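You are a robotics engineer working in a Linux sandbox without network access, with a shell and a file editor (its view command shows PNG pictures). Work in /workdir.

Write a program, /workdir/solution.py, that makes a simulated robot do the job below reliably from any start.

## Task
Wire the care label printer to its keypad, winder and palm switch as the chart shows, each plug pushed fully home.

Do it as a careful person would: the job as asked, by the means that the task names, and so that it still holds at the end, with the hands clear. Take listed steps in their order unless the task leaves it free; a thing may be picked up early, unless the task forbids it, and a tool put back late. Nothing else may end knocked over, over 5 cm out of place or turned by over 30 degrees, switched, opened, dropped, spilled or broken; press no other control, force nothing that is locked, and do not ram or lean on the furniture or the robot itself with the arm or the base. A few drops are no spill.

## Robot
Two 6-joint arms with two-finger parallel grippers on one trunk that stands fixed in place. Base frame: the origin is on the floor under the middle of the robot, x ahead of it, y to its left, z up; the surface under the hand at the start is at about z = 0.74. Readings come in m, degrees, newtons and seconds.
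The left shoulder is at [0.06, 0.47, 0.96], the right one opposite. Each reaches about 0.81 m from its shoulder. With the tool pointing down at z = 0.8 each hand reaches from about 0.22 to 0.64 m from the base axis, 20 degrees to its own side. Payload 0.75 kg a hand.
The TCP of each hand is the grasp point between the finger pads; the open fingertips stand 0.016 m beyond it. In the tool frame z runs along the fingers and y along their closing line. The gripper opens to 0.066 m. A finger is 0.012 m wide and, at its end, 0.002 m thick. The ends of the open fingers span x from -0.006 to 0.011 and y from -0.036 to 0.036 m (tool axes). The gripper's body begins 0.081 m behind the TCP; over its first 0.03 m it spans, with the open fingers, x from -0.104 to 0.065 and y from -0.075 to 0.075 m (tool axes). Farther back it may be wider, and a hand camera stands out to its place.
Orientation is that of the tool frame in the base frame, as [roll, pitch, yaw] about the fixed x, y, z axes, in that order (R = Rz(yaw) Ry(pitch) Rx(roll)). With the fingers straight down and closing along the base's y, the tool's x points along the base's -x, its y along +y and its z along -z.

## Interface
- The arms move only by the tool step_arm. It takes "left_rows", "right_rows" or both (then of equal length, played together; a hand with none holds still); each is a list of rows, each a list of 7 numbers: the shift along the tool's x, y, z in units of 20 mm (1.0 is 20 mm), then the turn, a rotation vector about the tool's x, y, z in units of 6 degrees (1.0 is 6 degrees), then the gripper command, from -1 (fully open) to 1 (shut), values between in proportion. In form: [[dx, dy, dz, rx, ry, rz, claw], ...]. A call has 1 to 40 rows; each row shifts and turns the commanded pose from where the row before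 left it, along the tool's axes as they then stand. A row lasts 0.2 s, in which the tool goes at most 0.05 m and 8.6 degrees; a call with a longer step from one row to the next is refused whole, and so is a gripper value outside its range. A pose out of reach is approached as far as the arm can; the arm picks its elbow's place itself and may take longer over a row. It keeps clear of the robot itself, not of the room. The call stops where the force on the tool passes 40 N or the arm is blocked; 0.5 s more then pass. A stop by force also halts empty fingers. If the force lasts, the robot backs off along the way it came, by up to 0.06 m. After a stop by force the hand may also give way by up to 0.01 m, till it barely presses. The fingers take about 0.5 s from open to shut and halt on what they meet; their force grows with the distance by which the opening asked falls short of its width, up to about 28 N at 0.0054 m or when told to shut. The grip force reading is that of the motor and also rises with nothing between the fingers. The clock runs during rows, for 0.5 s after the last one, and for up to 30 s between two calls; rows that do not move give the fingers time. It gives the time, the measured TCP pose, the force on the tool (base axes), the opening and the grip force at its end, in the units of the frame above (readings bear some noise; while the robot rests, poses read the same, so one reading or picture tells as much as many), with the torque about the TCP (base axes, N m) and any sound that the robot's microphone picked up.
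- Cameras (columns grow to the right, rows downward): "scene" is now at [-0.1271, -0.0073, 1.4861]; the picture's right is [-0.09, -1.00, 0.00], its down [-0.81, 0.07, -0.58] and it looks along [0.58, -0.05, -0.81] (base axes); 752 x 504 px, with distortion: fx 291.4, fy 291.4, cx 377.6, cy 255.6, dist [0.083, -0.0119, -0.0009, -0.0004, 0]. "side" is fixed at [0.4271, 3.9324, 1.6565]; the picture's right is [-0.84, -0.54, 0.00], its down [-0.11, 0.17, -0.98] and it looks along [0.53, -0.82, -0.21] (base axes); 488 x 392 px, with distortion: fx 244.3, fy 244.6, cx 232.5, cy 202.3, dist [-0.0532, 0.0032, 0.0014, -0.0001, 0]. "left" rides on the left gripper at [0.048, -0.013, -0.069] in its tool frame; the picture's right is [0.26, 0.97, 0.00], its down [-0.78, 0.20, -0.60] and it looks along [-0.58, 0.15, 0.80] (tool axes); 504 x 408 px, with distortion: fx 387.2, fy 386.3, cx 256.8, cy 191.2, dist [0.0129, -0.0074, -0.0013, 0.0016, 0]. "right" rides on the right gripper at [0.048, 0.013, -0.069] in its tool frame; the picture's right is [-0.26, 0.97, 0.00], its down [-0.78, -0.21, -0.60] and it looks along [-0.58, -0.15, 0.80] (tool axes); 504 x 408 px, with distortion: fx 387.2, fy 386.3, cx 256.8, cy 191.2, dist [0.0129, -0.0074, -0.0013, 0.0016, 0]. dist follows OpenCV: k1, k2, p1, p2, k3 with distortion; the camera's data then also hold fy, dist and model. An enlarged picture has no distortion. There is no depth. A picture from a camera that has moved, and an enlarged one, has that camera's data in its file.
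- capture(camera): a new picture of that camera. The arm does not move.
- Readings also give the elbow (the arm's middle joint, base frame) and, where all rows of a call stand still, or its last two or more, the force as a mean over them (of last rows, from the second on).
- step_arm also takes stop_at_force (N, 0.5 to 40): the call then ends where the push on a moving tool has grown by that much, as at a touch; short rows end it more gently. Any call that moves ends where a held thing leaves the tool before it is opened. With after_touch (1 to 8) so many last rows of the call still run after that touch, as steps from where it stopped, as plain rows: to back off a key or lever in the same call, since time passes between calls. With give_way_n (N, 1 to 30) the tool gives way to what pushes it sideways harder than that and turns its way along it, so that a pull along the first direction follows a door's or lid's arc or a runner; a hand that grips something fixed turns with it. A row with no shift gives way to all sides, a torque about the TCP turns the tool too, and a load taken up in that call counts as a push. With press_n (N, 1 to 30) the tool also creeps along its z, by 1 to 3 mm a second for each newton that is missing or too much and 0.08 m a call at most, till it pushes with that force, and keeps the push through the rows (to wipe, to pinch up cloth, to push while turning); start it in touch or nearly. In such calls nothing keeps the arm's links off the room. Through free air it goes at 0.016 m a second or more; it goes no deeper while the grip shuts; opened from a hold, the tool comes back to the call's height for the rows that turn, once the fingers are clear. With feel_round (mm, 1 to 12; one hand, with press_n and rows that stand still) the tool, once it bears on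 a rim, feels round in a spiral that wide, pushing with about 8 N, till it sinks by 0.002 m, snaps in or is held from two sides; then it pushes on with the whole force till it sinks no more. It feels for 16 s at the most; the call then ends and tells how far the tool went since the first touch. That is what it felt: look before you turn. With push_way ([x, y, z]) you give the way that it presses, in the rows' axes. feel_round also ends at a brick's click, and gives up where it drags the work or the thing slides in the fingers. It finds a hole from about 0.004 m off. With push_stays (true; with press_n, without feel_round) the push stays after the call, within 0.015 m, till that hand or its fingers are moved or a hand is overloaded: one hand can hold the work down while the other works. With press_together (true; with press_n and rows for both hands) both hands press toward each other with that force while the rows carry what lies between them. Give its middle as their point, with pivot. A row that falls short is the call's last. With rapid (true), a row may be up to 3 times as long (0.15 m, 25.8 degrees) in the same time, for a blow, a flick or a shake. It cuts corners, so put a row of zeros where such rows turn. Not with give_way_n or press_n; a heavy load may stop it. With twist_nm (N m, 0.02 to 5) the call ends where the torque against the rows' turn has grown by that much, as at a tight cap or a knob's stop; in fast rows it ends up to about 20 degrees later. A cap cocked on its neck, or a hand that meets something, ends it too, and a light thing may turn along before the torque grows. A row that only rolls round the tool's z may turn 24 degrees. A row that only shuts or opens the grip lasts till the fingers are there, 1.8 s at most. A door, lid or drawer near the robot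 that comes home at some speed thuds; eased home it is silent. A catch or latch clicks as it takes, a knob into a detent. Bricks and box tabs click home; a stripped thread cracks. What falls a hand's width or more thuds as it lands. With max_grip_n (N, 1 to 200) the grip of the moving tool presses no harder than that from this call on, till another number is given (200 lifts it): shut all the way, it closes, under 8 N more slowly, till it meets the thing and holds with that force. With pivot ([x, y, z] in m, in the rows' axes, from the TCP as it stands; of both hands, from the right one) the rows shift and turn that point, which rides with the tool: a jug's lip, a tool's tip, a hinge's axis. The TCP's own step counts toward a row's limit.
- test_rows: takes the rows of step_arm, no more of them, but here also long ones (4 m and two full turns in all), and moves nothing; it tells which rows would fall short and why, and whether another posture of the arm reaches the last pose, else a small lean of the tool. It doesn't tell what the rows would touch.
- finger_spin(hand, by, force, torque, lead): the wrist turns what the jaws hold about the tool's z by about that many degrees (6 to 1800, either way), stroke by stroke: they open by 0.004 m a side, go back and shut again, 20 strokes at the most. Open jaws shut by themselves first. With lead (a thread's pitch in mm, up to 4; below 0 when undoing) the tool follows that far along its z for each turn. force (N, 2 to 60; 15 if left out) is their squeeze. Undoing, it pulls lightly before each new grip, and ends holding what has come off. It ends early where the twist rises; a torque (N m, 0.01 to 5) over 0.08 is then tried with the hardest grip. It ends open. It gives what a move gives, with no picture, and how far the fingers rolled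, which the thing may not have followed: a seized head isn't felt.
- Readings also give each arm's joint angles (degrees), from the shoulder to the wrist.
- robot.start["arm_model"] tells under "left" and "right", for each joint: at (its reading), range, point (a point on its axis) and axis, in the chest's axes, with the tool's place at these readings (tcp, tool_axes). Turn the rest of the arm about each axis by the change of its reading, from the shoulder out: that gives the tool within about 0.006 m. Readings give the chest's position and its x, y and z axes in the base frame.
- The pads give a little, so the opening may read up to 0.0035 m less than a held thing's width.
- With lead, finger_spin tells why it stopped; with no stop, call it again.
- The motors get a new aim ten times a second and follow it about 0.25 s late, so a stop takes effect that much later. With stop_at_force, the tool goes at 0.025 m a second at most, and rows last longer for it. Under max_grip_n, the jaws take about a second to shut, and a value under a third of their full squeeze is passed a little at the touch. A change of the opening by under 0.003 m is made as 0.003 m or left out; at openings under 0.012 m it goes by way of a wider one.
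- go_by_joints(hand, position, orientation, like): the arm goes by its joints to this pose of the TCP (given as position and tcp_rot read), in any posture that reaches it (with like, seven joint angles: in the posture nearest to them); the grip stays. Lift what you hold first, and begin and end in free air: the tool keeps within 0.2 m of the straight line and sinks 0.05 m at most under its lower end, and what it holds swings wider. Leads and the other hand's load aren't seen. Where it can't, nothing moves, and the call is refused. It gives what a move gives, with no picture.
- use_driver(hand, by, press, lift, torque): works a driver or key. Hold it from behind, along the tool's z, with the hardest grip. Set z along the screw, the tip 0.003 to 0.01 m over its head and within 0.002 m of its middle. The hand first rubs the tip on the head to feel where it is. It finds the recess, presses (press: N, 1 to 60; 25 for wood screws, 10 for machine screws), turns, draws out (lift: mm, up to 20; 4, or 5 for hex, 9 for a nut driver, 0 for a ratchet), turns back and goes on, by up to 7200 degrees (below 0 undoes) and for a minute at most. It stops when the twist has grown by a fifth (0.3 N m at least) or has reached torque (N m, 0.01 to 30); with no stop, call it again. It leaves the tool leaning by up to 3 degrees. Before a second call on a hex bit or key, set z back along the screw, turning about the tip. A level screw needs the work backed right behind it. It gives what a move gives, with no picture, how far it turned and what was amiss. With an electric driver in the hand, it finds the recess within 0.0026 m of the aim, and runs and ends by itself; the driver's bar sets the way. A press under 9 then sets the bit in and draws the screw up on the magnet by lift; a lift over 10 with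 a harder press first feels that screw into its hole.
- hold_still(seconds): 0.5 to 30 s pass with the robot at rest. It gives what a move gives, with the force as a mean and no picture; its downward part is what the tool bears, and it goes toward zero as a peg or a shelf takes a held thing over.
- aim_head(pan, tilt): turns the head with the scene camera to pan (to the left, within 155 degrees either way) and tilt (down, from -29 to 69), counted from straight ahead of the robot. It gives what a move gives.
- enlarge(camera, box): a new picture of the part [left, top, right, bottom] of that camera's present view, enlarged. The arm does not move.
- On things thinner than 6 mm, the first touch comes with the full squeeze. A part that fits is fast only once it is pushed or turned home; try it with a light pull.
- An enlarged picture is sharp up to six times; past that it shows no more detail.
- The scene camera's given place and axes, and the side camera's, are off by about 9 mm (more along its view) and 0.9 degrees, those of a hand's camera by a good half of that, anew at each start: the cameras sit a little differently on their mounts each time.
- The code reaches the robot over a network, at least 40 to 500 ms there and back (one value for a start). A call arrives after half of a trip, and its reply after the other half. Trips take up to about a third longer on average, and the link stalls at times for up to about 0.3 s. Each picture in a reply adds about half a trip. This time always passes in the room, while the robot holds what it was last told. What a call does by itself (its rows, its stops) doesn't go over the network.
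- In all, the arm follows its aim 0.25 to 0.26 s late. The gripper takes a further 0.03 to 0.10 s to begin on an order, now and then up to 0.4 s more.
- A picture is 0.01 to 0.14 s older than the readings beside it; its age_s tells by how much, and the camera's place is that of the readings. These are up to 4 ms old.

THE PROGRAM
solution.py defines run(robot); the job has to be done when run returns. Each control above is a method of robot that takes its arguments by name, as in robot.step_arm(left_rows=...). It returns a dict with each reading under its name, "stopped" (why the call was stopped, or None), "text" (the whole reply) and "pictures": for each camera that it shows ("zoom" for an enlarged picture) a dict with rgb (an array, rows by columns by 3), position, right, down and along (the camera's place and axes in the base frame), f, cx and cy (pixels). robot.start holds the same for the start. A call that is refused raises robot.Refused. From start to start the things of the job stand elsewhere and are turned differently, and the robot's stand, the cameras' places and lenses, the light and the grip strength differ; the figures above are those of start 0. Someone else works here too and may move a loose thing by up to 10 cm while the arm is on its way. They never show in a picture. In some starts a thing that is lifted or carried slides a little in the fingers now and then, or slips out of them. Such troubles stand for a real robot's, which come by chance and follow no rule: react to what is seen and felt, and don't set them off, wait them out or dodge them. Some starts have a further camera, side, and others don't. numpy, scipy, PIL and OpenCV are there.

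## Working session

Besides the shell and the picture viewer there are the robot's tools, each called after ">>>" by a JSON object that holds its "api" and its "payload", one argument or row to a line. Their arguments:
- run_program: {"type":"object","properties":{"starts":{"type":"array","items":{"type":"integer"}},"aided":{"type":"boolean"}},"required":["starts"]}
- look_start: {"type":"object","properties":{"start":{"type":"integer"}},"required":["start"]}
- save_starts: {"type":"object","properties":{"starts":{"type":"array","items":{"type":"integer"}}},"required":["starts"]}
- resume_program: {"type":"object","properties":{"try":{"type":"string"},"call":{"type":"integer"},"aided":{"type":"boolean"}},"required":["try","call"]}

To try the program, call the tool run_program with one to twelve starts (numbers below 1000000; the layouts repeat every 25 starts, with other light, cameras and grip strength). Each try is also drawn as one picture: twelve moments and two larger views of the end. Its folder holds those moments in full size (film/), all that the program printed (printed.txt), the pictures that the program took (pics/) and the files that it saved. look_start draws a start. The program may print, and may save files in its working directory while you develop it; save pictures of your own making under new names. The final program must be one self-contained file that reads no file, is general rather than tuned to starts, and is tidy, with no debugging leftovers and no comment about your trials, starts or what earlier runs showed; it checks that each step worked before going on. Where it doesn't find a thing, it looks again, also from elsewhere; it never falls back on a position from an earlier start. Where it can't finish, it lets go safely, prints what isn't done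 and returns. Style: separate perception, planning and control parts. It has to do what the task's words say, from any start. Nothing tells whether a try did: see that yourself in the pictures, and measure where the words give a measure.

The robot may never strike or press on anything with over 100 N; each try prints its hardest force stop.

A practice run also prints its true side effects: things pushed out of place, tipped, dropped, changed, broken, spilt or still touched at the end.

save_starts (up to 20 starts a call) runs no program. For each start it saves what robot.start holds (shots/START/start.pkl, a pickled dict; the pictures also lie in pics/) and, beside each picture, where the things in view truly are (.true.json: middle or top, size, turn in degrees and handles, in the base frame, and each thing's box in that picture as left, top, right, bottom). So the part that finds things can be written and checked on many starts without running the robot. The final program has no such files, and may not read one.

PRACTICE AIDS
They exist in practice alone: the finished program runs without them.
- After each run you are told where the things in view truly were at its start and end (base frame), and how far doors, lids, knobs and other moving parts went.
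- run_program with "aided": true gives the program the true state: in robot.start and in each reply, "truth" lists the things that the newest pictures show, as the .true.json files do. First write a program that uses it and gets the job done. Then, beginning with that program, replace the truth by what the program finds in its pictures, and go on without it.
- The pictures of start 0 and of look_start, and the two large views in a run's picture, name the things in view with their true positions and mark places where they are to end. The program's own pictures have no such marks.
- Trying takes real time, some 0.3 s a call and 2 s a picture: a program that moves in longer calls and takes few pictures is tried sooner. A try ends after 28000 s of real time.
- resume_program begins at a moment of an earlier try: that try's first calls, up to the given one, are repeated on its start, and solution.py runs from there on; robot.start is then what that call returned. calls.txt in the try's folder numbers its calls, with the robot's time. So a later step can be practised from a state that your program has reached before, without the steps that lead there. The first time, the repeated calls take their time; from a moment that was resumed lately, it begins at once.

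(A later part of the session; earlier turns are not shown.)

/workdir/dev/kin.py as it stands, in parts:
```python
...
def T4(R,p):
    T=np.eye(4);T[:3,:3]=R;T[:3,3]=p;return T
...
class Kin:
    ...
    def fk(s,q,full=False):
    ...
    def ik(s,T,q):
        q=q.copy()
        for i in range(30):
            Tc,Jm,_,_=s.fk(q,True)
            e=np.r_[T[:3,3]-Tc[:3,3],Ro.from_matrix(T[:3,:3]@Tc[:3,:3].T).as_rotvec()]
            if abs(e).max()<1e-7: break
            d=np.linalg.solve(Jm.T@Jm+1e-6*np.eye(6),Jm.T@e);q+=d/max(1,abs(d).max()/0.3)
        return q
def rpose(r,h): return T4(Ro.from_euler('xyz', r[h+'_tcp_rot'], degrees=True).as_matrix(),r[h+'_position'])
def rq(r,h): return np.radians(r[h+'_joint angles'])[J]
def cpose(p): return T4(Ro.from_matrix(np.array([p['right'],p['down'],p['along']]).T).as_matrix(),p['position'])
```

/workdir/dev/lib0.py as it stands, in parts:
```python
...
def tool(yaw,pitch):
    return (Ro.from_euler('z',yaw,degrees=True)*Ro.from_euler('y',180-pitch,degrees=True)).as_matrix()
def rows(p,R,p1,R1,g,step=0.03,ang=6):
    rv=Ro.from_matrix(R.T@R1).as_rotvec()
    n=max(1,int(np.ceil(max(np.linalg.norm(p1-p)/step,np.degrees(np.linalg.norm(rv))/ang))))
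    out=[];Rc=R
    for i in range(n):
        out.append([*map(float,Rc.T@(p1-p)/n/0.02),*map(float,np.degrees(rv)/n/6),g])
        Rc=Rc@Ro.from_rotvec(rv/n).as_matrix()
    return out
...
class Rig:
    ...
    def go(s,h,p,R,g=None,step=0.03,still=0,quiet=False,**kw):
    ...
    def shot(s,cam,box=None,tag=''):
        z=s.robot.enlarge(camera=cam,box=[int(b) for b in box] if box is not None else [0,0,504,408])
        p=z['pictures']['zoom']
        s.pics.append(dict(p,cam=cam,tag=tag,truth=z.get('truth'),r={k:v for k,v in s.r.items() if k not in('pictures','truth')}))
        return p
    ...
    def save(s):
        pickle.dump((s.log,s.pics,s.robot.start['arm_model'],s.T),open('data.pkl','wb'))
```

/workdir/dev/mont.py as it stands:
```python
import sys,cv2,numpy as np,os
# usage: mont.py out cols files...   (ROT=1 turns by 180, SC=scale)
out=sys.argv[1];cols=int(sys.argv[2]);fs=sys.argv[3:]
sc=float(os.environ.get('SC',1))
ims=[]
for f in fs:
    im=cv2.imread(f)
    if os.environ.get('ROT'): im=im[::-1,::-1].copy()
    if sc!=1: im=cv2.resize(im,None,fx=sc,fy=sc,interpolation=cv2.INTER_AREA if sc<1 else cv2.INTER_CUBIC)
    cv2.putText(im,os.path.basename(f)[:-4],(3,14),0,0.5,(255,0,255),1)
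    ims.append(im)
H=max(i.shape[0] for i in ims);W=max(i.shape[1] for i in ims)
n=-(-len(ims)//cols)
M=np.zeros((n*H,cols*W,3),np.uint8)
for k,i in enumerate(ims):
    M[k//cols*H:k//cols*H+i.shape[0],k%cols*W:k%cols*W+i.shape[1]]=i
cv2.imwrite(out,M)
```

```bash
cd /workdir; mkdir -p src; cat > src/10_geometry.py <<'E'
import itertools
from dataclasses import dataclass

import cv2
import numpy as np
from scipy.ndimage import map_coordinates
from scipy.optimize import least_squares
from scipy.spatial.transform import Rotation

MM = 0.001
DEG = np.pi / 180


# ======================================================================================
# Geometry. A pose is a 4 x 4 matrix; a twist is a shift and a rotation vector.
# ======================================================================================

inv = np.linalg.inv
norm = np.linalg.norm


def pose_of(rotation, position):
    pose = np.eye(4)
    pose[:3, :3], pose[:3, 3] = rotation, position
    return pose


def shift(x=0.0, y=0.0, z=0.0):
    return pose_of(np.eye(3), (x, y, z))


def turn(x=0.0, y=0.0, z=0.0):
    return pose_of(Rotation.from_rotvec((x, y, z)).as_matrix(), (0, 0, 0))


def from_twist(twist):
    return shift(*twist[:3]) @ turn(*twist[3:])


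def to_twist(pose):
    return np.r_[pose[:3, 3], Rotation.from_matrix(pose[:3, :3]).as_rotvec()]


def apply(pose, points):
    return np.asarray(points) @ pose[:3, :3].T + pose[:3, 3]


def heading(pose):
    return np.arctan2(pose[1, 0], pose[0, 0])


def level(position, yaw):
    return shift(*position) @ turn(z=yaw)


def spread(length, angle):
    return np.array([length] * 3 + [angle] * 3)


E
python3 - <<'E'
font=open('/workdir/dev/font.txt').read()
import textwrap
out=[]
for l in font.splitlines():
    if len(l)<=100: out.append(l);continue
    k,v=l.strip().split(': ',1);v=v[1:-2]
    parts=textwrap.wrap(v,86)
    for i,p in enumerate(parts):
        out.append(('    '+k+': ' if i==0 else '         ')+'"'+p+(' "' if i<len(parts)-1 else '",'))
src='''# ======================================================================================
# What the things look like
# ======================================================================================

BENCH_Z = 0.74
SOCKET_HEIGHT = 0.04

# Outlines of the capitals printed on the devices, in hundredths of their height.
GLYPHS = {
'''+'\n'.join(out)+'''
}


@dataclass(frozen=True)
class Device:
    """A device by its front face, in mm. Face frame: x into the device, y left, z up,
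    with the origin in the middle of the row of sockets."""
    name: str
    width: float
    channel: int        # the colour channel in which panel, case and print differ most
    case_shade: float   # brightness of the case in that channel, the panel's being 1
    words: tuple        # text, baseline z, height, y of each letter
    sockets: tuple      # label, kind of plug, y

    def socket(self, label):
        return next(shift(y=y * MM) for name, _, y in self.sockets if name == label)


PANEL_Z = (-19.0, 32.0)
PANEL_SHARE = 0.92

PRINTER = Device("printer", 230, 1, 0.58, (
    ("DATA", 16.9, 11.8, (97.85, 85.2, 74.0, 64.65)),
    ("SWITCH", 17.65, 10.2, (29.36, 19.55, 5.6, 1.44, -7.55, -18.15)),
    ("WINDER", 17.85, 9.85, (-45.6, -59.08, -63.14, -73.5, -83.87, -93.5)),
    ("PRINTER", -36.5, 12.75, (101.28, 88.89, 75.53, 70.28, 56.92, 45.53, 33.13)),
), (("DATA", "flat", 75), ("SWITCH", "round", 0), ("WINDER", "round", -75)))
WINDER = Device("winder", 140, 1, 0.52, (
    ("IN", 16.9, 11.8, (8.95, 4.11)),
    ("WINDER", -36.5, 12.75, (61.79, 44.3, 38.98, 25.6, 12.2, -0.19)),
), (("IN", "round", 0),))
KEYPAD = Device("keypad", 150, 2, 0.78, (
    ("OUT", 16.9, 11.8, (18.0, 4.97, -7.3)),
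    ("KEYPAD", -36.5, 12.75, (65.97, 52.69, 40.3, 27.98, 16.98, 3.41)),
), (("OUT", "flat", 0),))


'''
open('/workdir/src/20_models.py','w').write(src)
E
cat > src/30_faces.py <<'E'
# ======================================================================================
# Perception: the devices' front faces
# ======================================================================================

class Picture:
    """An undistorted picture. Poses handed to perception are in its camera's frame."""

    def __init__(self, data):
        self.rgb = np.asarray(data["rgb"]).astype(np.float32)
        self.f = data["f"]
        self.lens = np.array([[self.f, 0, data["cx"]], [0, self.f, data["cy"]], [0, 0, 1]])
        self.size = np.array(self.rgb.shape[1::-1])

    def project(self, points):
        seen = np.asarray(points) @ self.lens.T
        return seen[..., :2] / seen[..., 2:]

    def rays(self, pixels):
        return np.c_[pixels, np.ones(len(pixels))] @ inv(self.lens).T

    def holds(self, pixels, margin=0):
        return np.all((pixels >= margin) & (pixels <= self.size - 1 - margin), axis=-1)


class Sheet:
    """A pixel grid on the plane x = 0 of a face frame; y and z in mm."""

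    def __init__(self, half_width, half_height, scale):
        self.scale = scale
        self.corner = np.array([half_width, half_height], float)
        self.size = (int(2 * half_width * scale), int(2 * half_height * scale))

    def pixels(self, yz):
        return (self.corner - yz) * self.scale

    def places(self, pixels):
        return self.corner - np.asarray(pixels) / self.scale

    def rectify(self, picture, image, face):
        to_plane = np.array([[-MM / self.scale, 0, self.corner[0] * MM],
                             [0, -MM / self.scale, self.corner[1] * MM], [0, 0, 1]])
        warp = picture.lens @ face[:3, 1:] @ to_plane
        return cv2.warpPerspective(image, warp, self.size,
                                   flags=cv2.INTER_LINEAR | cv2.WARP_INVERSE_MAP)


def rounded_box(half_y, half_z, radius):
    angles = np.radians([a + 90 * q for q in range(4) for a in range(0, 91, 10)])
    signs = np.repeat([(1, 1), (-1, 1), (-1, -1), (1, -1)], 10, axis=0)
    return signs * (half_y - radius, half_z - radius) + radius * np.c_[np.cos(angles),
                                                                       np.sin(angles)]


def ink_of(image, scale):
    """Small dark marks, whatever the brightness of their ground."""
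    side = int(9 * scale) | 1
    ground = cv2.morphologyEx(image, cv2.MORPH_CLOSE, np.ones((side, side), np.uint8))
    return cv2.GaussianBlur((ground - image) / (ground + 25), (0, 0), 1.3 * scale)


def peak_offset(scores, at):
    """Sub-pixel place of the peak at an index of a row of scores; None at the row's ends."""
    if len(scores) == 1:
        return 0.0
    if not 0 < at < len(scores) - 1:
        return None
    a, b, c = scores[at - 1:at + 2]
    return at - len(scores) // 2 + (a - c) / min(2 * (a - 2 * b + c), -1e-9)


class FaceFinder:
    """Finds one device's face in a picture by its print, sockets and panel."""

    FINE = 5.0
    COARSE = 0.7

    def __init__(self, device):
        self.device = device
        self.sheet = Sheet(device.width / 2 + 14, 54, self.FINE)
        self.patches = []   # lowest y and z, highest y and z, which of the two it measures
        self.template = self._draw()

    def _draw(self):
        device, fine = self.device, 4
        canvas = np.full(np.array(self.sheet.size[::-1]) * fine, 200 * device.case_shade, np.uint8)

        def fill(outlines, shade):
            points = [(self.sheet.pixels(o) * fine + (fine - 1) / 2) * 16 for o in outlines]
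            cv2.fillPoly(canvas, [np.int32(p.round()) for p in points], shade, shift=4)

        def mark(outlines, margin):
            fill(outlines, 35)
            self.patches.append((outlines[0].min(0) - margin, outlines[0].max(0) + margin, (1, 1)))

        half, (low, high) = device.width / 2 * PANEL_SHARE, PANEL_Z
        fill([rounded_box(half, (high - low) / 2, 2.0) + (0, (high + low) / 2)], 200)
        for text, z, height, ys in device.words:
            for letter, y in zip(text, ys):
                outlines = [np.array([p.split(",") for p in part.split()], float)
                            for part in GLYPHS[letter].split(";")]
                mark([o * (-height / 100, height / 100) + (y, z) for o in outlines], 1.0)
        for _, kind, y in device.sockets:
            hole = rounded_box(6.7, 2.85, 0.1) if kind == "flat" else rounded_box(3.75, 3.75, 3.75)
            mark([hole + (y, 0)], 2.0)
        for y, z in itertools.product(np.linspace(10 - half, half - 10, int(half / 8)), PANEL_Z):
            self.patches.append((np.array([y - 5, z - 2]), np.array([y + 5, z + 2]), (0, 1)))
        for y, z in itertools.product((-half, half), (-10, 6, 22)):
            self.patches.append((np.array([y - 2, z - 5]), np.array([y + 2, z + 5]), (1, 0)))
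        return cv2.resize(canvas, self.sheet.size, interpolation=cv2.INTER_AREA).astype(np.float32)

    def search(self, picture, camera, around, depths, yaws):
        """Likely poses of the face, best first: the picture is laid on upright planes through
        `around`, moved by each depth and turned by each yaw, and matched with the print."""
        small = cv2.resize(self.template, None, fx=self.COARSE / self.FINE,
                           fy=self.COARSE / self.FINE, interpolation=cv2.INTER_AREA)
        rim = int(12 * self.COARSE)
        wanted = ink_of(small, self.COARSE)[rim:-rim, rim:-rim]
        strip = Sheet(self.device.width / 2 + 150, 85, self.COARSE)
        blur = 0.4 * picture.f * MM / norm(around - camera[:3, 3]) / self.COARSE
        image = cv2.GaussianBlur(picture.rgb[..., self.device.channel], (0, 0), blur)
        found = []
        for depth, yaw in itertools.product(depths, yaws):
            plane = inv(camera) @ level(around + (depth, 0, 0), yaw)
            ink = ink_of(strip.rectify(picture, image, plane), self.COARSE)
            scores = cv2.matchTemplate(ink, wanted, cv2.TM_CCOEFF_NORMED)
            _, score, _, corner = cv2.minMaxLoc(scores)
            middle = np.array(corner) - rim + self.sheet.corner * self.COARSE
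            found.append((score, plane @ shift(0, *strip.places(middle) * MM)))
        return [face for score, face in sorted(found, key=lambda f: -f[0]) if score > 0.3]

    def _match(self, picture, face, reach, least):
        """Each patch that is seen within `reach` mm of where it should be: its place on the
        face, the camera ray it is seen on, and the directions it measures."""
        sheet = self.sheet
        seen = sheet.rectify(picture, picture.rgb[..., self.device.channel], face)
        steps = picture.project(apply(face, [(0, 0, 0), (0, MM, 0), (0, 0, MM)]))
        blur = np.hypot(0.9 * self.FINE / norm(steps[1:] - steps[0], axis=1), 0.4 * reach)
        template = cv2.GaussianBlur(self.template, (0, 0), sigmaX=blur[0], sigmaY=blur[1])
        seen = cv2.GaussianBlur(seen, (0, 0), 0.4 * reach)
        matches = []
        for low, high, measures in self.patches:
            corners = [(0, y * MM, z * MM) for y in (low[0], high[0]) for z in (low[1], high[1])]
            if not picture.holds(picture.project(apply(face, corners)), 2).all():
                continue
            (u0, v0), (u1, v1) = sheet.pixels(high).astype(int), sheet.pixels(low).astype(int)
            du, dv = int(reach * self.FINE) * np.array(measures)
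            window, patch = seen[v0 - dv:v1 + dv, u0 - du:u1 + du], template[v0:v1, u0:u1]
            scores = cv2.matchTemplate(window, patch, cv2.TM_CCOEFF_NORMED)
            _, score, _, (u, v) = cv2.minMaxLoc(scores)
            offset = peak_offset(scores[v], u), peak_offset(scores[:, u], v)
            if score < least or None in offset:
                continue
            there = window[v:v + v1 - v0, u:u + u1 - u0]
            if not 0.35 < (there.std() / there.mean()) / (patch.std() / patch.mean()) < 1.9:
                continue
            place = (low + high) / 2
            ray = apply(face, np.r_[0, place - np.array(offset) / self.FINE] * MM)
            matches.append((place, ray, measures))
        return [np.array(column) for column in zip(*matches)]

    def fit(self, picture, guess, doubt, reaches):
        """Refines a guess that is good to `doubt` (a twist's spread). Gives the pose, its
        information matrix and the number of marks that agree, or None."""
        face, twist = guess, np.zeros(6)
        for reach in reaches:
            matches = self._match(picture, face, reach, 0.7 if reach > 2 else 0.86)
            if not matches or matches[2].all(axis=1).sum() < 2:
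                return None
            places, rays, measures = matches
            slack = max(0.08, 0.06 * reach)

            def misfit(twist):
                back = inv(guess @ from_twist(twist))
                eye, along = back[:3, 3], rays @ back[:3, :3].T
                hits = eye[1:] - along[:, 1:] * eye[0] / along[:, :1]
                off = (hits / MM - places) * measures / slack
                return np.r_[(off / (1 + off ** 2 / 4) ** 0.35).ravel(), twist / doubt]

            solved = least_squares(misfit, twist, x_scale=doubt, max_nfev=25)
            twist, face = solved.x, guess @ from_twist(solved.x)
        agree = np.abs(solved.fun[:-6]).reshape(-1, 2).max(axis=1) < 2.2
        return face, solved.jac.T @ solved.jac, int((agree & measures.all(axis=1)).sum())


E
cat > dev/build.sh <<'E'
#!/bin/bash
# build.sh [extra files] -> solution.py ; dev/core.py always holds src/* alone
cd /workdir; cat src/*.py > dev/core.py; cat src/*.py "$@" > solution.py
E
chmod +x dev/build.sh; dev/build.sh
cat > dev/t_face.py <<'E'
import sys,time,pickle; sys.path.insert(0,'dev')
from core import *
from kin import cpose
np.set_printoptions(precision=2, suppress=True, linewidth=200)
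log,pics,am,T=pickle.load(open('runs/004_start1/data.pkl','rb'))
out=pickle.load(open('dev/poses3.pkl','rb'))
F={'care label printer':FaceFinder(PRINTER),'label winder':FaceFinder(WINDER),'label keypad':FaceFinder(KEYPAD)}
for i,p in enumerate(pics[:23]):
    ff=F[p['tag']];P=Picture(p);t0=time.time()
    y={'care label printer':-0.15,'label winder':-0.37,'label keypad':0.08}[p['tag']]
    c=ff.search(P,cpose(p),np.array([0.52,y,0.78]),np.arange(-0.07,0.08,0.012),np.arange(-36,37,6)*DEG);t1=time.time()
    r=ff.fit(P,c[0],spread(0.03,10*DEG),(6,3,1.2,0.8))
    ref=pose_of(*out[p['tag']][i])@shift(z=0.04)
    d=lambda f:to_twist(inv(ref)@f)/spread(MM,DEG)
    print(i,len(c),d(c[0]),r and (d(r[0]),r[2],np.sqrt(np.diag(inv(r[1])))/spread(MM,DEG)),'%.1f %.1f'%(t1-t0,time.time()-t1))
E
python3 dev/t_face.py
```

```text
0 45 [-10.09  -1.8    5.19  -0.9   -1.98  -3.5 ] (array([-0.01,  0.02,  0.05, -0.02,  0.03, -0.02]), 25, array([0.09, 0.02, 0.06, 0.03, 0.05, 0.05])) 0.2 0.1
1 48 [ 2.13  0.08 -1.76 -0.92 -1.86 -3.51] (array([ 0.05,  0.01,  0.02, -0.02, -0.  , -0.02]), 25, array([0.08, 0.02, 0.06, 0.03, 0.05, 0.05])) 0.2 0.1
2 67 [ 9.97  3.12 -3.11 -0.93 -1.6   2.85] (array([-0.27, -0.06,  0.16, -0.02, -0.04, -0.08]), 21, array([0.11, 0.03, 0.05, 0.02, 0.06, 0.05])) 0.2 0.1
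3 69 [ 9.82  2.96 -3.27 -0.95 -1.55  2.81] (array([ 0.03,  0.02,  0.04, -0.01, -0.03, -0.02]), 21, array([0.15, 0.04, 0.07, 0.03, 0.06, 0.05])) 0.1 0.1
4 41 [ 1.81 -0.76 -3.93 -1.19 -1.85 -3.62] (array([ 0.03,  0.  ,  0.03, -0.04,  0.01, -0.03]), 25, array([0.05, 0.02, 0.05, 0.04, 0.03, 0.04])) 0.2 0.1
5 45 [ 1.46 -0.89 -2.61 -1.2  -1.73 -3.64] (array([ 0.02,  0.  ,  0.03, -0.04,  0.  , -0.03]), 25, array([0.05, 0.02, 0.05, 0.04, 0.03, 0.04])) 0.2 0.1
6 72 [-10.89  92.15  23.56  -0.71  -1.63 -39.13] None 0.2 0.0
7 33 [-4.14 -1.36  1.3  -1.08 -1.38 -3.15] (array([-0.02,  0.01,  0.06,  0.01, -0.08,  0.03]), 13, array([0.11, 0.03, 0.05, 0.04, 0.12, 0.08])) 0.2 0.1
8 91 [-152.29  -88.82  -25.14   -0.53   -1.87  -39.21] None 0.1 0.0
9 142 [-8.94 -0.49  4.49 -1.41 -1.24 -5.98] (array([-0.05, -0.01,  0.06,  0.04,  0.03,  0.01]), 9, array([0.12, 0.04, 0.08, 0.06, 0.08, 0.09])) 0.1 0.1
10 154 [-83.71 158.98 -51.32  -1.63  -0.93  12.05] None 0.1 0.0
11 151 [-112.32  152.89   27.53   -1.57   -0.65   18.06] None 0.1 0.0
12 166 [-11.12 152.13  -5.35  -1.27  -1.18 -23.97] None 0.1 0.0
13 122 [-66.45 164.35 -47.64  -1.6   -1.19  -0.01] None 0.1 0.0
14 161 [-26.09 148.41  30.72  -1.45  -1.35 -18.02] None 0.1 0.0
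15 165 [-42.87 147.12  18.67  -1.22  -1.19 -11.77] None 0.1 0.0
16 141 [13.96 -0.59 -8.81  1.07  0.48  5.84] (array([ 0.  , -0.  ,  0.05, -0.02, -0.86, -0.  ]), 8, array([0.11, 0.03, 0.07, 0.05, 0.08, 0.09])) 0.1 0.1
17 141 [13.95 -0.74 -9.12  1.07  0.61  5.81] (array([ 0.08, -0.01,  0.01, -0.01, -0.75, -0.01]), 10, array([0.11, 0.03, 0.07, 0.05, 0.08, 0.09])) 0.1 0.1
18 146 [ 6.36 -1.94 -2.59  1.05  0.21  5.77] (array([-0.05,  0.01,  0.03, -0.22, -0.9 , -0.32]), 10, array([0.13, 0.06, 0.06, 0.05, 0.11, 0.09])) 0.1 0.1
19 152 [-137.46   95.56  -43.65    0.92   -0.25   41.64] None 0.1 0.0
20 89 [ 11.49   2.84 -11.66   0.84   1.18   5.54] (array([ 0.1 ,  0.02, -0.03,  0.13, -0.49,  0.17]), 10, array([0.09, 0.03, 0.08, 0.05, 0.05, 0.06])) 0.1 0.1
21 104 [-131.37  122.6    -1.27    1.09    1.05   29.51] None 0.1 0.0
22 156 [ -87.29 -136.73   15.25    1.25    0.1   -17.71] None 0.1 0.0
```

```bash
cd /workdir; python3 - <<'E'
s=open('src/30_faces.py').read()
s=s.replace('''        return cv2.warpPerspective(image, warp, self.size,
                                   flags=cv2.INTER_LINEAR | cv2.WARP_INVERSE_MAP)''','''        return cv2.warpPerspective(image, warp, self.size,
                                   flags=cv2.INTER_LINEAR | cv2.WARP_INVERSE_MAP)''')
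s=s.replace('''        wanted = ink_of(small, self.COARSE)[rim:-rim, rim:-rim]
''','''        wanted = ink_of(small, self.COARSE)[rim:-rim, rim:-rim]
        wanted = (wanted - wanted.mean()) / norm(wanted - wanted.mean())
        ones = np.ones_like(wanted)
''')
s=s.replace('''            scores = cv2.matchTemplate(ink, wanted, cv2.TM_CCOEFF_NORMED)
            _, score, _, corner = cv2.minMaxLoc(scores)
            middle = np.array(corner) - rim + self.sheet.corner * self.COARSE
''','''            total, squares = (cv2.matchTemplate(a, ones, cv2.TM_CCORR) for a in (ink, ink * ink))
            energy = np.sqrt(squares - total ** 2 / ones.size + 0.05 ** 2 * ones.size)
            _, score, _, at = cv2.minMaxLoc(cv2.matchTemplate(ink, wanted, cv2.TM_CCORR) / energy)
            middle = np.array(at) - rim + self.sheet.corner * self.COARSE
''')
s=s.replace("if score > 0.3]","if score > 0.25]")
open('src/30_faces.py','w').write(s)
E
dev/build.sh; python3 dev/t_face.py | cut -c1-125
```

```text
0 45 [ 2.35  0.18 -3.   -0.9  -1.98 -3.5 ] (array([-0.01,  0.02,  0.05, -0.02,  0.03, -0.02]), 25, array([0.09, 0.02, 0.06, 0
1 52 [ 2.13  0.08 -1.76 -0.92 -1.86 -3.51] (array([ 0.05,  0.01,  0.02, -0.02, -0.  , -0.02]), 25, array([0.08, 0.02, 0.06, 0
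2 75 [ 9.97  3.12 -3.11 -0.93 -1.6   2.85] (array([-0.27, -0.06,  0.16, -0.02, -0.04, -0.08]), 21, array([0.11, 0.03, 0.05, 0
3 83 [ 9.82  2.96 -3.27 -0.95 -1.55  2.81] (array([ 0.03,  0.02,  0.04, -0.01, -0.03, -0.02]), 21, array([0.15, 0.04, 0.07, 0
4 37 [ 1.81 -0.76 -3.93 -1.19 -1.85 -3.62] (array([ 0.03,  0.  ,  0.03, -0.04,  0.01, -0.03]), 25, array([0.05, 0.02, 0.05, 0
5 42 [ 1.46 -0.89 -2.61 -1.2  -1.73 -3.64] (array([ 0.02,  0.  ,  0.03, -0.04,  0.  , -0.03]), 25, array([0.05, 0.02, 0.05, 0
6 34 [ 6.48  0.77 -2.75 -1.15 -1.3  -3.13] (array([-0.03,  0.01,  0.07,  0.03, -0.1 ,  0.05]), 12, array([0.1 , 0.03, 0.04, 0
7 31 [-4.14 -1.36  1.3  -1.08 -1.38 -3.15] (array([-0.02,  0.01,  0.06,  0.01, -0.08,  0.03]), 13, array([0.11, 0.03, 0.05, 0
8 61 [-2.06 -0.63  0.11 -1.06 -1.59 -3.21] (array([ 0.11, -0.  ,  0.04, -0.02,  0.11,  0.03]), 13, array([0.15, 0.03, 0.07, 0
9 138 [-8.94 -0.49  4.49 -1.41 -1.24 -5.98] (array([-0.05, -0.01,  0.06,  0.04,  0.03,  0.01]), 9, array([0.12, 0.04, 0.08, 0
10 140 [-9.02 -0.59  4.37 -1.46 -1.17 -5.95] (array([ 0.09, -0.01,  0.  ,  0.02, -0.01,  0.12]), 9, array([0.12, 0.04, 0.08, 
11 144 [ 5.03  0.46 -2.53 -1.49 -0.81  6.06] (array([0.06, 0.01, 0.02, 0.04, 0.  , 0.09]), 9, array([0.17, 0.05, 0.07, 0.04, 
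12 149 [ 2.71  0.24 -2.64 -1.48 -0.88  0.02] (array([ 0.16,  0.05, -0.01,  0.04, -0.02,  0.13]), 9, array([0.16, 0.06, 0.07, 
13 104 [ 4.71 -1.72 -5.79 -1.6  -1.19 -0.01] (array([ 0.05, -0.  ,  0.01,  0.03,  0.03,  0.05]), 9, array([0.13, 0.03, 0.12, 
14 116 [-7.67  1.45  6.7  -1.64 -1.1  -0.02] (array([ 0.18, -0.02, -0.1 ,  0.06,  0.07,  0.16]), 9, array([0.13, 0.03, 0.12, 
15 154 [ 3.66 -0.46 -2.76 -1.34 -1.05  0.23] (array([ 0.22,  0.01, -0.02,  0.05,  0.14,  0.27]), 9, array([0.13, 0.03, 0.06, 
16 145 [13.96 -0.59 -8.81  1.07  0.48  5.84] (array([ 0.  , -0.  ,  0.05, -0.02, -0.86, -0.  ]), 8, array([0.11, 0.03, 0.07, 
17 145 [13.95 -0.74 -9.12  1.07  0.61  5.81] (array([ 0.08, -0.01,  0.01, -0.01, -0.75, -0.01]), 10, array([0.11, 0.03, 0.07,
18 157 [ 6.36 -1.94 -2.59  1.05  0.21  5.77] (array([-0.05,  0.01,  0.03, -0.22, -0.9 , -0.32]), 10, array([0.13, 0.06, 0.06,
19 156 [ 6.04 -1.97 -2.59  0.93  0.05  5.64] (array([-0.1 ,  0.04,  0.06, -0.32, -1.03, -0.5 ]), 10, array([0.13, 0.06, 0.06,
20 88 [ 11.49   2.84 -11.66   0.84   1.18   5.54] (array([ 0.1 ,  0.02, -0.03,  0.13, -0.49,  0.17]), 10, array([0.09, 0.03, 
21 98 [ 11.45   2.68 -11.8    0.84   1.24   5.52] (array([ 0.15,  0.03, -0.09,  0.13, -0.45,  0.12]), 10, array([0.1 , 0.03, 
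22 157 [ 5.72 -0.56 -3.07  1.23 -0.23 12.29] (array([ 0.81, -0.03, -0.28,  0.09, -0.21,  0.33]), 9, array([0.28, 0.08, 0.09, 
```

```bash
cd /workdir
cat > solution.py <<'E'
import sys; sys.path.insert(0,'/workdir/dev')
from lib0 import *
import kin
def run(robot):
    g=Rig(robot);T=g.T
    def face(n):
        t=T[n][0];a=np.radians(t['yaw']+90)
        return np.array([t['centre'][0]-0.06*np.cos(a),t['centre'][1]-0.06*np.sin(a),0.78]),t['yaw']+90
    g.go('left',[0.35,0.2,0.98],tool(0,20))
    for h,n in (('right','care label printer'),('left','label keypad')):
        X,yaw=face(n)
        g.go(h,[0.38,X[1],0.88],tool(yaw,0))
        for c in (-1,-0.5,0,0.45,1,-1):
            g.go(h,[0.38,X[1],0.88],tool(yaw,0),g=c,still=4,quiet=True);g.shot(h,tag='fingers')
        g.go(h,X+[-0.07,0,0.03],tool(yaw,20),quiet=True)
        k=kin.Kin(robot.start['arm_model'][h])
        q0=k.ik(kin.T4(g.cmd[h][1],g.cmd[h][0]),kin.rq(g.r,h))
        for j in range(6):
            amp=(0.3,0.4,0.5,0.7,0.7,0.7)[j]
            for i,s in enumerate([2,4,5,4,3,2,1,0,-1,-2,-3,-4,-3,-2,-1,0,1,2,3,0]):
                q=q0.copy();q[j]+=np.radians(amp*s);P=k.fk(q)
                g.go(h,P[:3,3],P[:3,:3],quiet=True)
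                if h=='right' or i%2==0: g.shot(h,tag=f'{n}/{j}/{amp*s}')
    g.save()
E
```

```text
(no output)
```

>>> {"api": "run_program", "payload": {
  "starts": [2],
  "aided": true
}}

```text
start 2: the program ran to its end; ended at 234 s after 449 calls; force stops 0; side effects: none; picture: runs/005_start2/film.png
truly, at the start (base frame, m): black lead middle [0.337, 0.033, 0.743]; black plug middle [0.39, 0.151, 0.747], turned -70.0 degrees; black plug middle [0.453, -0.023, 0.747], turned -70.0 degrees; blue lead middle [0.302, -0.283, 0.743]; blue plug middle [0.402, -0.215, 0.747], turned -98.0 degrees; blue plug middle [0.385, -0.375, 0.747], turned -99.0 degrees; red lead middle [0.298, -0.317, 0.743]; red plug middle [0.409, -0.151, 0.747], turned -78.0 degrees; palm switch middle [0.423, -0.477, 0.77], turned -84.0 degrees; label winder middle [0.583, -0.357, 0.807], turned -94.0 degrees; care label printer middle [0.559, -0.151, 0.82], turned -90.0 degrees; label keypad middle [0.587, 0.09, 0.782], turned -84.0 degrees
truly, at the end (base frame, m): black lead middle [0.337, 0.033, 0.743]; black plug middle [0.39, 0.151, 0.747], turned -70.0 degrees; black plug middle [0.453, -0.023, 0.747], turned -70.0 degrees; blue lead middle [0.302, -0.283, 0.743]; blue plug middle [0.402, -0.215, 0.747], turned -98.0 degrees; blue plug middle [0.385, -0.375, 0.747], turned -99.0 degrees; red lead middle [0.298, -0.317, 0.743]; red plug middle [0.409, -0.151, 0.747], turned -78.0 degrees; care label printer middle [0.559, -0.151, 0.82], turned -90.0 degrees; label keypad middle [0.587, 0.09, 0.782], turned -84.0 degrees; label winder middle [0.583, -0.357, 0.807], turned -94.0 degrees; palm switch middle [0.423, -0.477, 0.77], turned -84.0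 degrees; wiring chart middle [0.773, -0.17, 0.935], turned -93.0 degrees
left t 2.2 cmd [0.35 0.2  0.98] err [-1.2 -1.2 -2.5] [-0.   0.8  0.3] [6.4, -8.2, 0.3] 0.066 None
right t 4.8 cmd [ 0.38  -0.151  0.88 ] err [-1.4 -2.5 -0.3] [-0.6  0.6  0.2] [-5.2, -6.2, 0.0] 0.066 None
left t 123.4 cmd [0.38   0.0837 0.88  ] err [-2.2 -0.6  2.6] [-0.3 -0.  -0.3] [-7.2, 7.7, 0.6] 0.066 None
```

```bash
cd /workdir; cat > dev/t_sweep.py <<'E'
import sys,time,pickle; sys.path.insert(0,'dev')
from core import *
import kin
from kin import cpose
np.set_printoptions(precision=2, suppress=True, linewidth=220)
log,pics,am,T=pickle.load(open('runs/005_start2/data.pkl','rb'))
F={'care label printer':FaceFinder(PRINTER),'label keypad':FaceFinder(KEYPAD)}
for h,n in (('right','care label printer'),('left','label keypad')):
    k=kin.Kin(am[h]);t=T[n][0];a=np.radians(t['yaw']+90);Fw=level([t['centre'][0]-0.06*np.cos(a),t['centre'][1]-0.06*np.sin(a),0.78],a)
    bel=Fw;rows={};mount=None
    for p in pics:
        if not p['tag'].startswith(n): continue
        _,j,s=p['tag'].split('/');j=int(j);s=float(s)
        C=cpose(p);P=Picture(p)
        g=inv(C)@bel
        if mount is None: g=F[n].search(P,C,Fw[:3,3],np.arange(-0.03,0.03,0.008),a+np.arange(-6,7,3)*DEG)[0]
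        r=F[n].fit(P,g,spread(0.02,5*DEG),(6,3,1.2,0.8))
        if r is None: print('x');continue
        bel=C@r[0]
        tcp=kin.rpose(p['r'],h);q=k.ik(tcp,kin.rq(p['r'],h))
        Ct=Fw@inv(r[0])
        if mount is None: mount=inv(Ct)@tcp;qq=q
        qt=k.ik(Ct@mount,q)
        Jm=k.fk(q,True)[1];tau=Jm.T@np.r_[p['r'][h+'_ft_force'],p['r'][h+'_wrist_torque']]
        # true joint j from a 1-dof fit
        d=Ct@mount;Tq=k.fk(q);e=np.r_[d[:3,3]-Tq[:3,3],Rotation.from_matrix(d[:3,:3]@Tq[:3,:3].T).as_rotvec()*0.15]
        Jw=Jm[:,j]*np.r_[1,1,1,.15,.15,.15]
        rows.setdefault(j,[]).append((s,np.degrees(q[j]-qq[j]),np.degrees(Jw@e/(Jw@Jw)),tau[j],*(e[:3]*1000)))
    for j,r in rows.items():
        r=np.array(r);print(h,j,'cmd ',r[:,0]);print('     lag   ',r[:,0]-r[:,1]);print('     hidden',r[:,2]);print('     tau   ',r[:,3])
E
python3 dev/t_sweep.py
```

```text
right 0 cmd  [ 0.6  1.2  1.5  1.2  0.9  0.6  0.3  0.  -0.3 -0.6 -0.9 -1.2 -0.9 -0.6 -0.3  0.   0.3  0.6  0.9  0. ]
     lag    [0.6  0.56 0.58 0.3  0.21 0.4  0.31 0.34 0.31 0.34 0.21 0.33 0.61 0.52 0.57 0.82 0.75 0.5  0.62 0.3 ]
     hidden [-0.   -0.    0.01  0.01 -0.01  0.02  0.02  0.03  0.01  0.03  0.04  0.03  0.04  0.05  0.04  0.05  0.02  0.06  0.    0.02]
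     tau    [ 0.05  0.15 -0.34 -0.28 -0.04  0.41  0.24  0.15 -0.05  0.28 -0.65  0.21 -0.87 -0.04 -0.67 -0.06 -0.16 -0.03 -0.01 -0.45]
right 1 cmd  [ 0.8  1.6  2.   1.6  1.2  0.8  0.4  0.  -0.4 -0.8 -1.2 -1.6 -1.2 -0.8 -0.4  0.   0.4  0.8  1.2  0. ]
     lag    [ 0.14 -0.02  0.11 -0.52 -0.9  -1.26 -1.64 -1.63 -1.64 -1.78 -1.72 -1.65 -1.22 -0.8  -0.38 -0.14  0.06  0.08  0.   -1.19]
     hidden [-0.    0.03  0.05 -0.02 -0.02 -0.02 -0.01 -0.01 -0.01 -0.04  0.   -0.02 -0.02  0.01  0.   -0.02 -0.01  0.03 -0.   -0.01]
     tau    [-0.72 -0.83 -0.63 -0.06  0.5   1.08  2.04  1.5   1.77  2.72  2.15  1.35  1.11  0.05  0.27 -0.22 -1.55 -0.8   0.31  1.3 ]
right 2 cmd  [ 1.   2.   2.5  2.   1.5  1.   0.5  0.  -0.5 -1.  -1.5 -2.  -1.5 -1.  -0.5  0.   0.5  1.   1.5  0. ]
     lag    [ 0.13  0.18  0.42 -0.13 -0.28 -0.11 -0.27 -0.19 -0.26 -0.07 -0.23 -0.09  0.53  0.52  0.72  0.63  0.48  0.59  0.47 -0.27]
     hidden [-0.03 -0.02 -0.03 -0.03 -0.06 -0.02 -0.02 -0.03 -0.01 -0.02 -0.04 -0.04 -0.    0.02 -0.   -0.01 -0.02  0.    0.   -0.03]
     tau    [-2.56 -2.09 -1.73 -1.19  1.1   2.16  1.93  2.3   2.34  1.11  2.16  2.21 -2.11 -1.67 -1.78 -1.45 -2.04 -1.62 -2.04  2.32]
right 3 cmd  [ 1.4  2.8  3.5  2.8  2.1  1.4  0.7  0.  -0.7 -1.4 -2.1 -2.8 -2.1 -1.4 -0.7  0.   0.7  1.4  2.1  0. ]
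     lag    [-0.14  0.14 -0.43 -0.61 -0.53 -0.52 -0.53 -0.51 -0.41 -0.52 -0.56 -0.36 -0.19 -0.17 -0.23 -0.08  0.05  0.25  0.42 -0.17]
     hidden [-0.   -0.03 -0.09 -0.05 -0.11 -0.01 -0.07 -0.04  0.03  0.06  0.03  0.05  0.09  0.08  0.05  0.08 -0.01  0.01  0.06  0.04]
     tau    [ 0.04  0.02  0.01  0.2   0.21  0.17  0.16  0.13  0.2   0.07  0.19  0.22  0.14  0.07 -0.02 -0.11 -0.07 -0.1  -0.13 -0.09]
right 4 cmd  [ 1.4  2.8  3.5  2.8  2.1  1.4  0.7  0.  -0.7 -1.4 -2.1 -2.8 -2.1 -1.4 -0.7  0.   0.7  1.4  2.1  0. ]
     lag    [ 0.26  0.04  0.27 -0.37 -0.74 -0.47 -0.92 -0.42 -0.48 -0.37 -1.06 -0.62 -0.19  0.01 -0.12  0.27 -0.09  0.31  0.07 -0.63]
     hidden [-0.03 -0.08 -0.12 -0.16 -0.1  -0.13 -0.08 -0.07  0.    0.   -0.04 -0.03  0.02 -0.02 -0.07  0.05 -0.06 -0.05 -0.05 -0.04]
     tau    [-0.51 -0.25 -0.6  -0.25  0.2  -0.34  0.83 -0.25  0.09 -0.09  1.15  0.23  0.25 -0.4   0.12 -0.8  -0.34 -0.23 -0.38 -0.25]
right 5 cmd  [ 1.4  2.8  3.5  2.8  2.1  1.4  0.7  0.  -0.7 -1.4 -2.1 -2.8 -2.1 -1.4 -0.7  0.   0.7  1.4  2.1  0. ]
     lag    [ 0.28  0.54  0.86 -0.02 -0.08 -0.44 -0.52  0.25  0.46 -0.16 -0.13 -0.18  0.41  0.41  0.45  0.33  0.38  0.54  0.67 -0.23]
     hidden [-0.05 -0.04 -0.08 -0.14 -0.08 -0.06 -0.06 -0.09 -0.03 -0.09  0.01 -0.09 -0.01  0.05 -0.05 -0.08 -0.11 -0.04 -0.08 -0.09]
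     tau    [ 0.02 -0.06 -0.03  0.09  0.03  0.09  0.07  0.02  0.02  0.05  0.03  0.06 -0.09  0.08 -0.01 -0.   -0.06 -0.04  0.09  0.09]
left 0 cmd  [ 0.6  1.5  0.9  0.3 -0.3 -0.9 -0.9 -0.3  0.3  0.9]
     lag    [0.6  0.76 0.44 0.44 0.41 0.51 0.78 0.69 0.69 0.51]
     hidden [ 0.    0.04  0.    0.02  0.02 -0.01  0.   -0.01  0.   -0.01]
     tau    [-0.65  0.4  -0.54  0.46 -0.55  0.04 -0.25 -0.12 -0.12 -0.42]
left 1 cmd  [ 0.8  2.   1.2  0.4 -0.4 -1.2 -1.2 -0.4  0.4  1.2]
     lag    [-0.05  0.17 -0.85 -1.67 -2.09 -2.32 -1.58 -0.73  0.01 -0.19]
     hidden [-0.    0.03  0.02  0.01  0.02  0.   -0.01 -0.   -0.01  0.04]
     tau    [-0.16 -1.93  1.19  1.13  1.73  2.06  0.85 -0.79 -1.52  0.08]
left 2 cmd  [ 1.   2.5  1.5  0.5 -0.5 -1.5 -1.5 -0.5  0.5  1.5]
     lag    [ 0.69  0.7   0.22  0.2   0.35 -0.08  0.68  0.6   0.56  0.62]
     hidden [ 0.02  0.02  0.03 -0.    0.   -0.01 -0.   -0.02 -0.01  0.02]
     tau    [-2.45 -1.62  1.61  1.78  1.33  1.21 -1.76 -2.49 -1.49 -2.39]
left 3 cmd  [ 1.4  3.5  2.1  0.7 -0.7 -2.1 -2.1 -0.7  0.7  2.1]
     lag    [ 0.2   0.24 -0.46 -0.43 -0.13 -0.17 -0.01  0.23  0.35  0.22]
     hidden [-0.02 -0.09 -0.07 -0.09  0.03  0.05  0.03  0.04  0.05 -0.07]
     tau    [-0.21 -0.13  0.17  0.05 -0.18  0.17 -0.15 -0.08 -0.2  -0.21]
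left 4 cmd  [ 1.4  3.5  2.1  0.7 -0.7 -2.1 -2.1 -0.7  0.7  2.1]
     lag    [-0.25  0.32 -0.19 -0.65 -0.5  -0.5   0.2   0.14  0.25 -0.47]
     hidden [-0.05 -0.1  -0.08 -0.08 -0.01 -0.08  0.04  0.02  0.03 -0.12]
     tau    [-0.13 -1.61 -1.19  0.58  0.02  0.16 -0.82 -0.96 -0.57  1.08]
left 5 cmd  [ 1.4  3.5  2.1  0.7 -0.7 -2.1 -2.1 -0.7  0.7  2.1]
     lag    [ 0.28  0.5   0.19  0.44 -0.06  0.09  0.75  0.65  0.64  0.41]
     hidden [-0.07 -0.   -0.02  0.01 -0.06  0.   -0.09 -0.02  0.01  0.01]
     tau    [-0.04 -0.07 -0.    0.01  0.01  0.07 -0.08  0.   -0.03  0.04]
```

```bash
cd /workdir; cat > solution.py <<'E'
import sys; sys.path.insert(0,'/workdir/dev')
from lib0 import *
import kin
np.set_printoptions(precision=2, suppress=True, linewidth=250)
def run(robot):
    g=Rig(robot)
    g.go('left',[0.35,0.2,0.98],tool(0,20))
    h='right'
    g.go(h,[0.42,-0.15,0.84],tool(0,20),still=4)
    k=kin.Kin(robot.start['arm_model'][h])
    q0=k.ik(kin.T4(g.cmd[h][1],g.cmd[h][0]),kin.rq(g.r,h))
    for j in (0,1,2,4):
        out=[]
        pre=(1,2,1.5,1,1.5,1)[j];st=(0.04,0.05,0.05,0.1,0.1,0.1)[j]
        for s in [pre]+list(pre+st*np.arange(1,25)):
            q=q0.copy();q[j]+=np.radians(s);P=k.fk(q)
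            g.go(h,P[:3,3],P[:3,:3],quiet=True)
            out.append(np.r_[s,np.degrees(k.ik(kin.rpose(g.r,h),q)-q0),g.r[h+'_position']])
        out=np.array(out);print('J',j,'cmd',out[:,0]);print(' q   ',out[:,1+j]);print(' others sd',out[:,1:7].std(0));print(' step mm',np.linalg.norm(np.diff(out[:,7:],axis=0),axis=1)*1000)
    for p in ([0.3,-0.35,0.85],[0.45,-0.38,0.82],[0.42,-0.15,0.84],[0.42,-0.03,0.84]):
        g.go(h,p,tool(0,20),quiet=True);q0=k.ik(kin.T4(g.cmd[h][1],g.cmd[h][0]),kin.rq(g.r,h));lag=[]
        for s in (2,3,3.5,-2,-3,-3.5,2,3,3.5,-2,-3,-3.5):
            q=q0+np.radians(s)*np.array([.4,.8,-.6,1,1,1]);P=k.fk(q);g.go(h,P[:3,3],P[:3,:3],quiet=True)
            lag.append(np.sign(s)*np.degrees(q-k.ik(kin.rpose(g.r,h),q)))
        lag=np.array(lag);print(p,np.degrees(q0),'delta',lag.mean(0),'first',lag[::3].mean(0),'sd',lag.reshape(2,2,3,6).std(axis=(0,2)).mean(0))
    print(robot.test_rows(right_rows=[[-10,5,0,0,0,0,-1]])['text'])
    r=robot.go_by_joints(hand='right',position=[0.42,-0.15,0.86],orientation=[180,20,180]);print(r['text'][:700])
    g.save()
E
```

```text
(no output)
```

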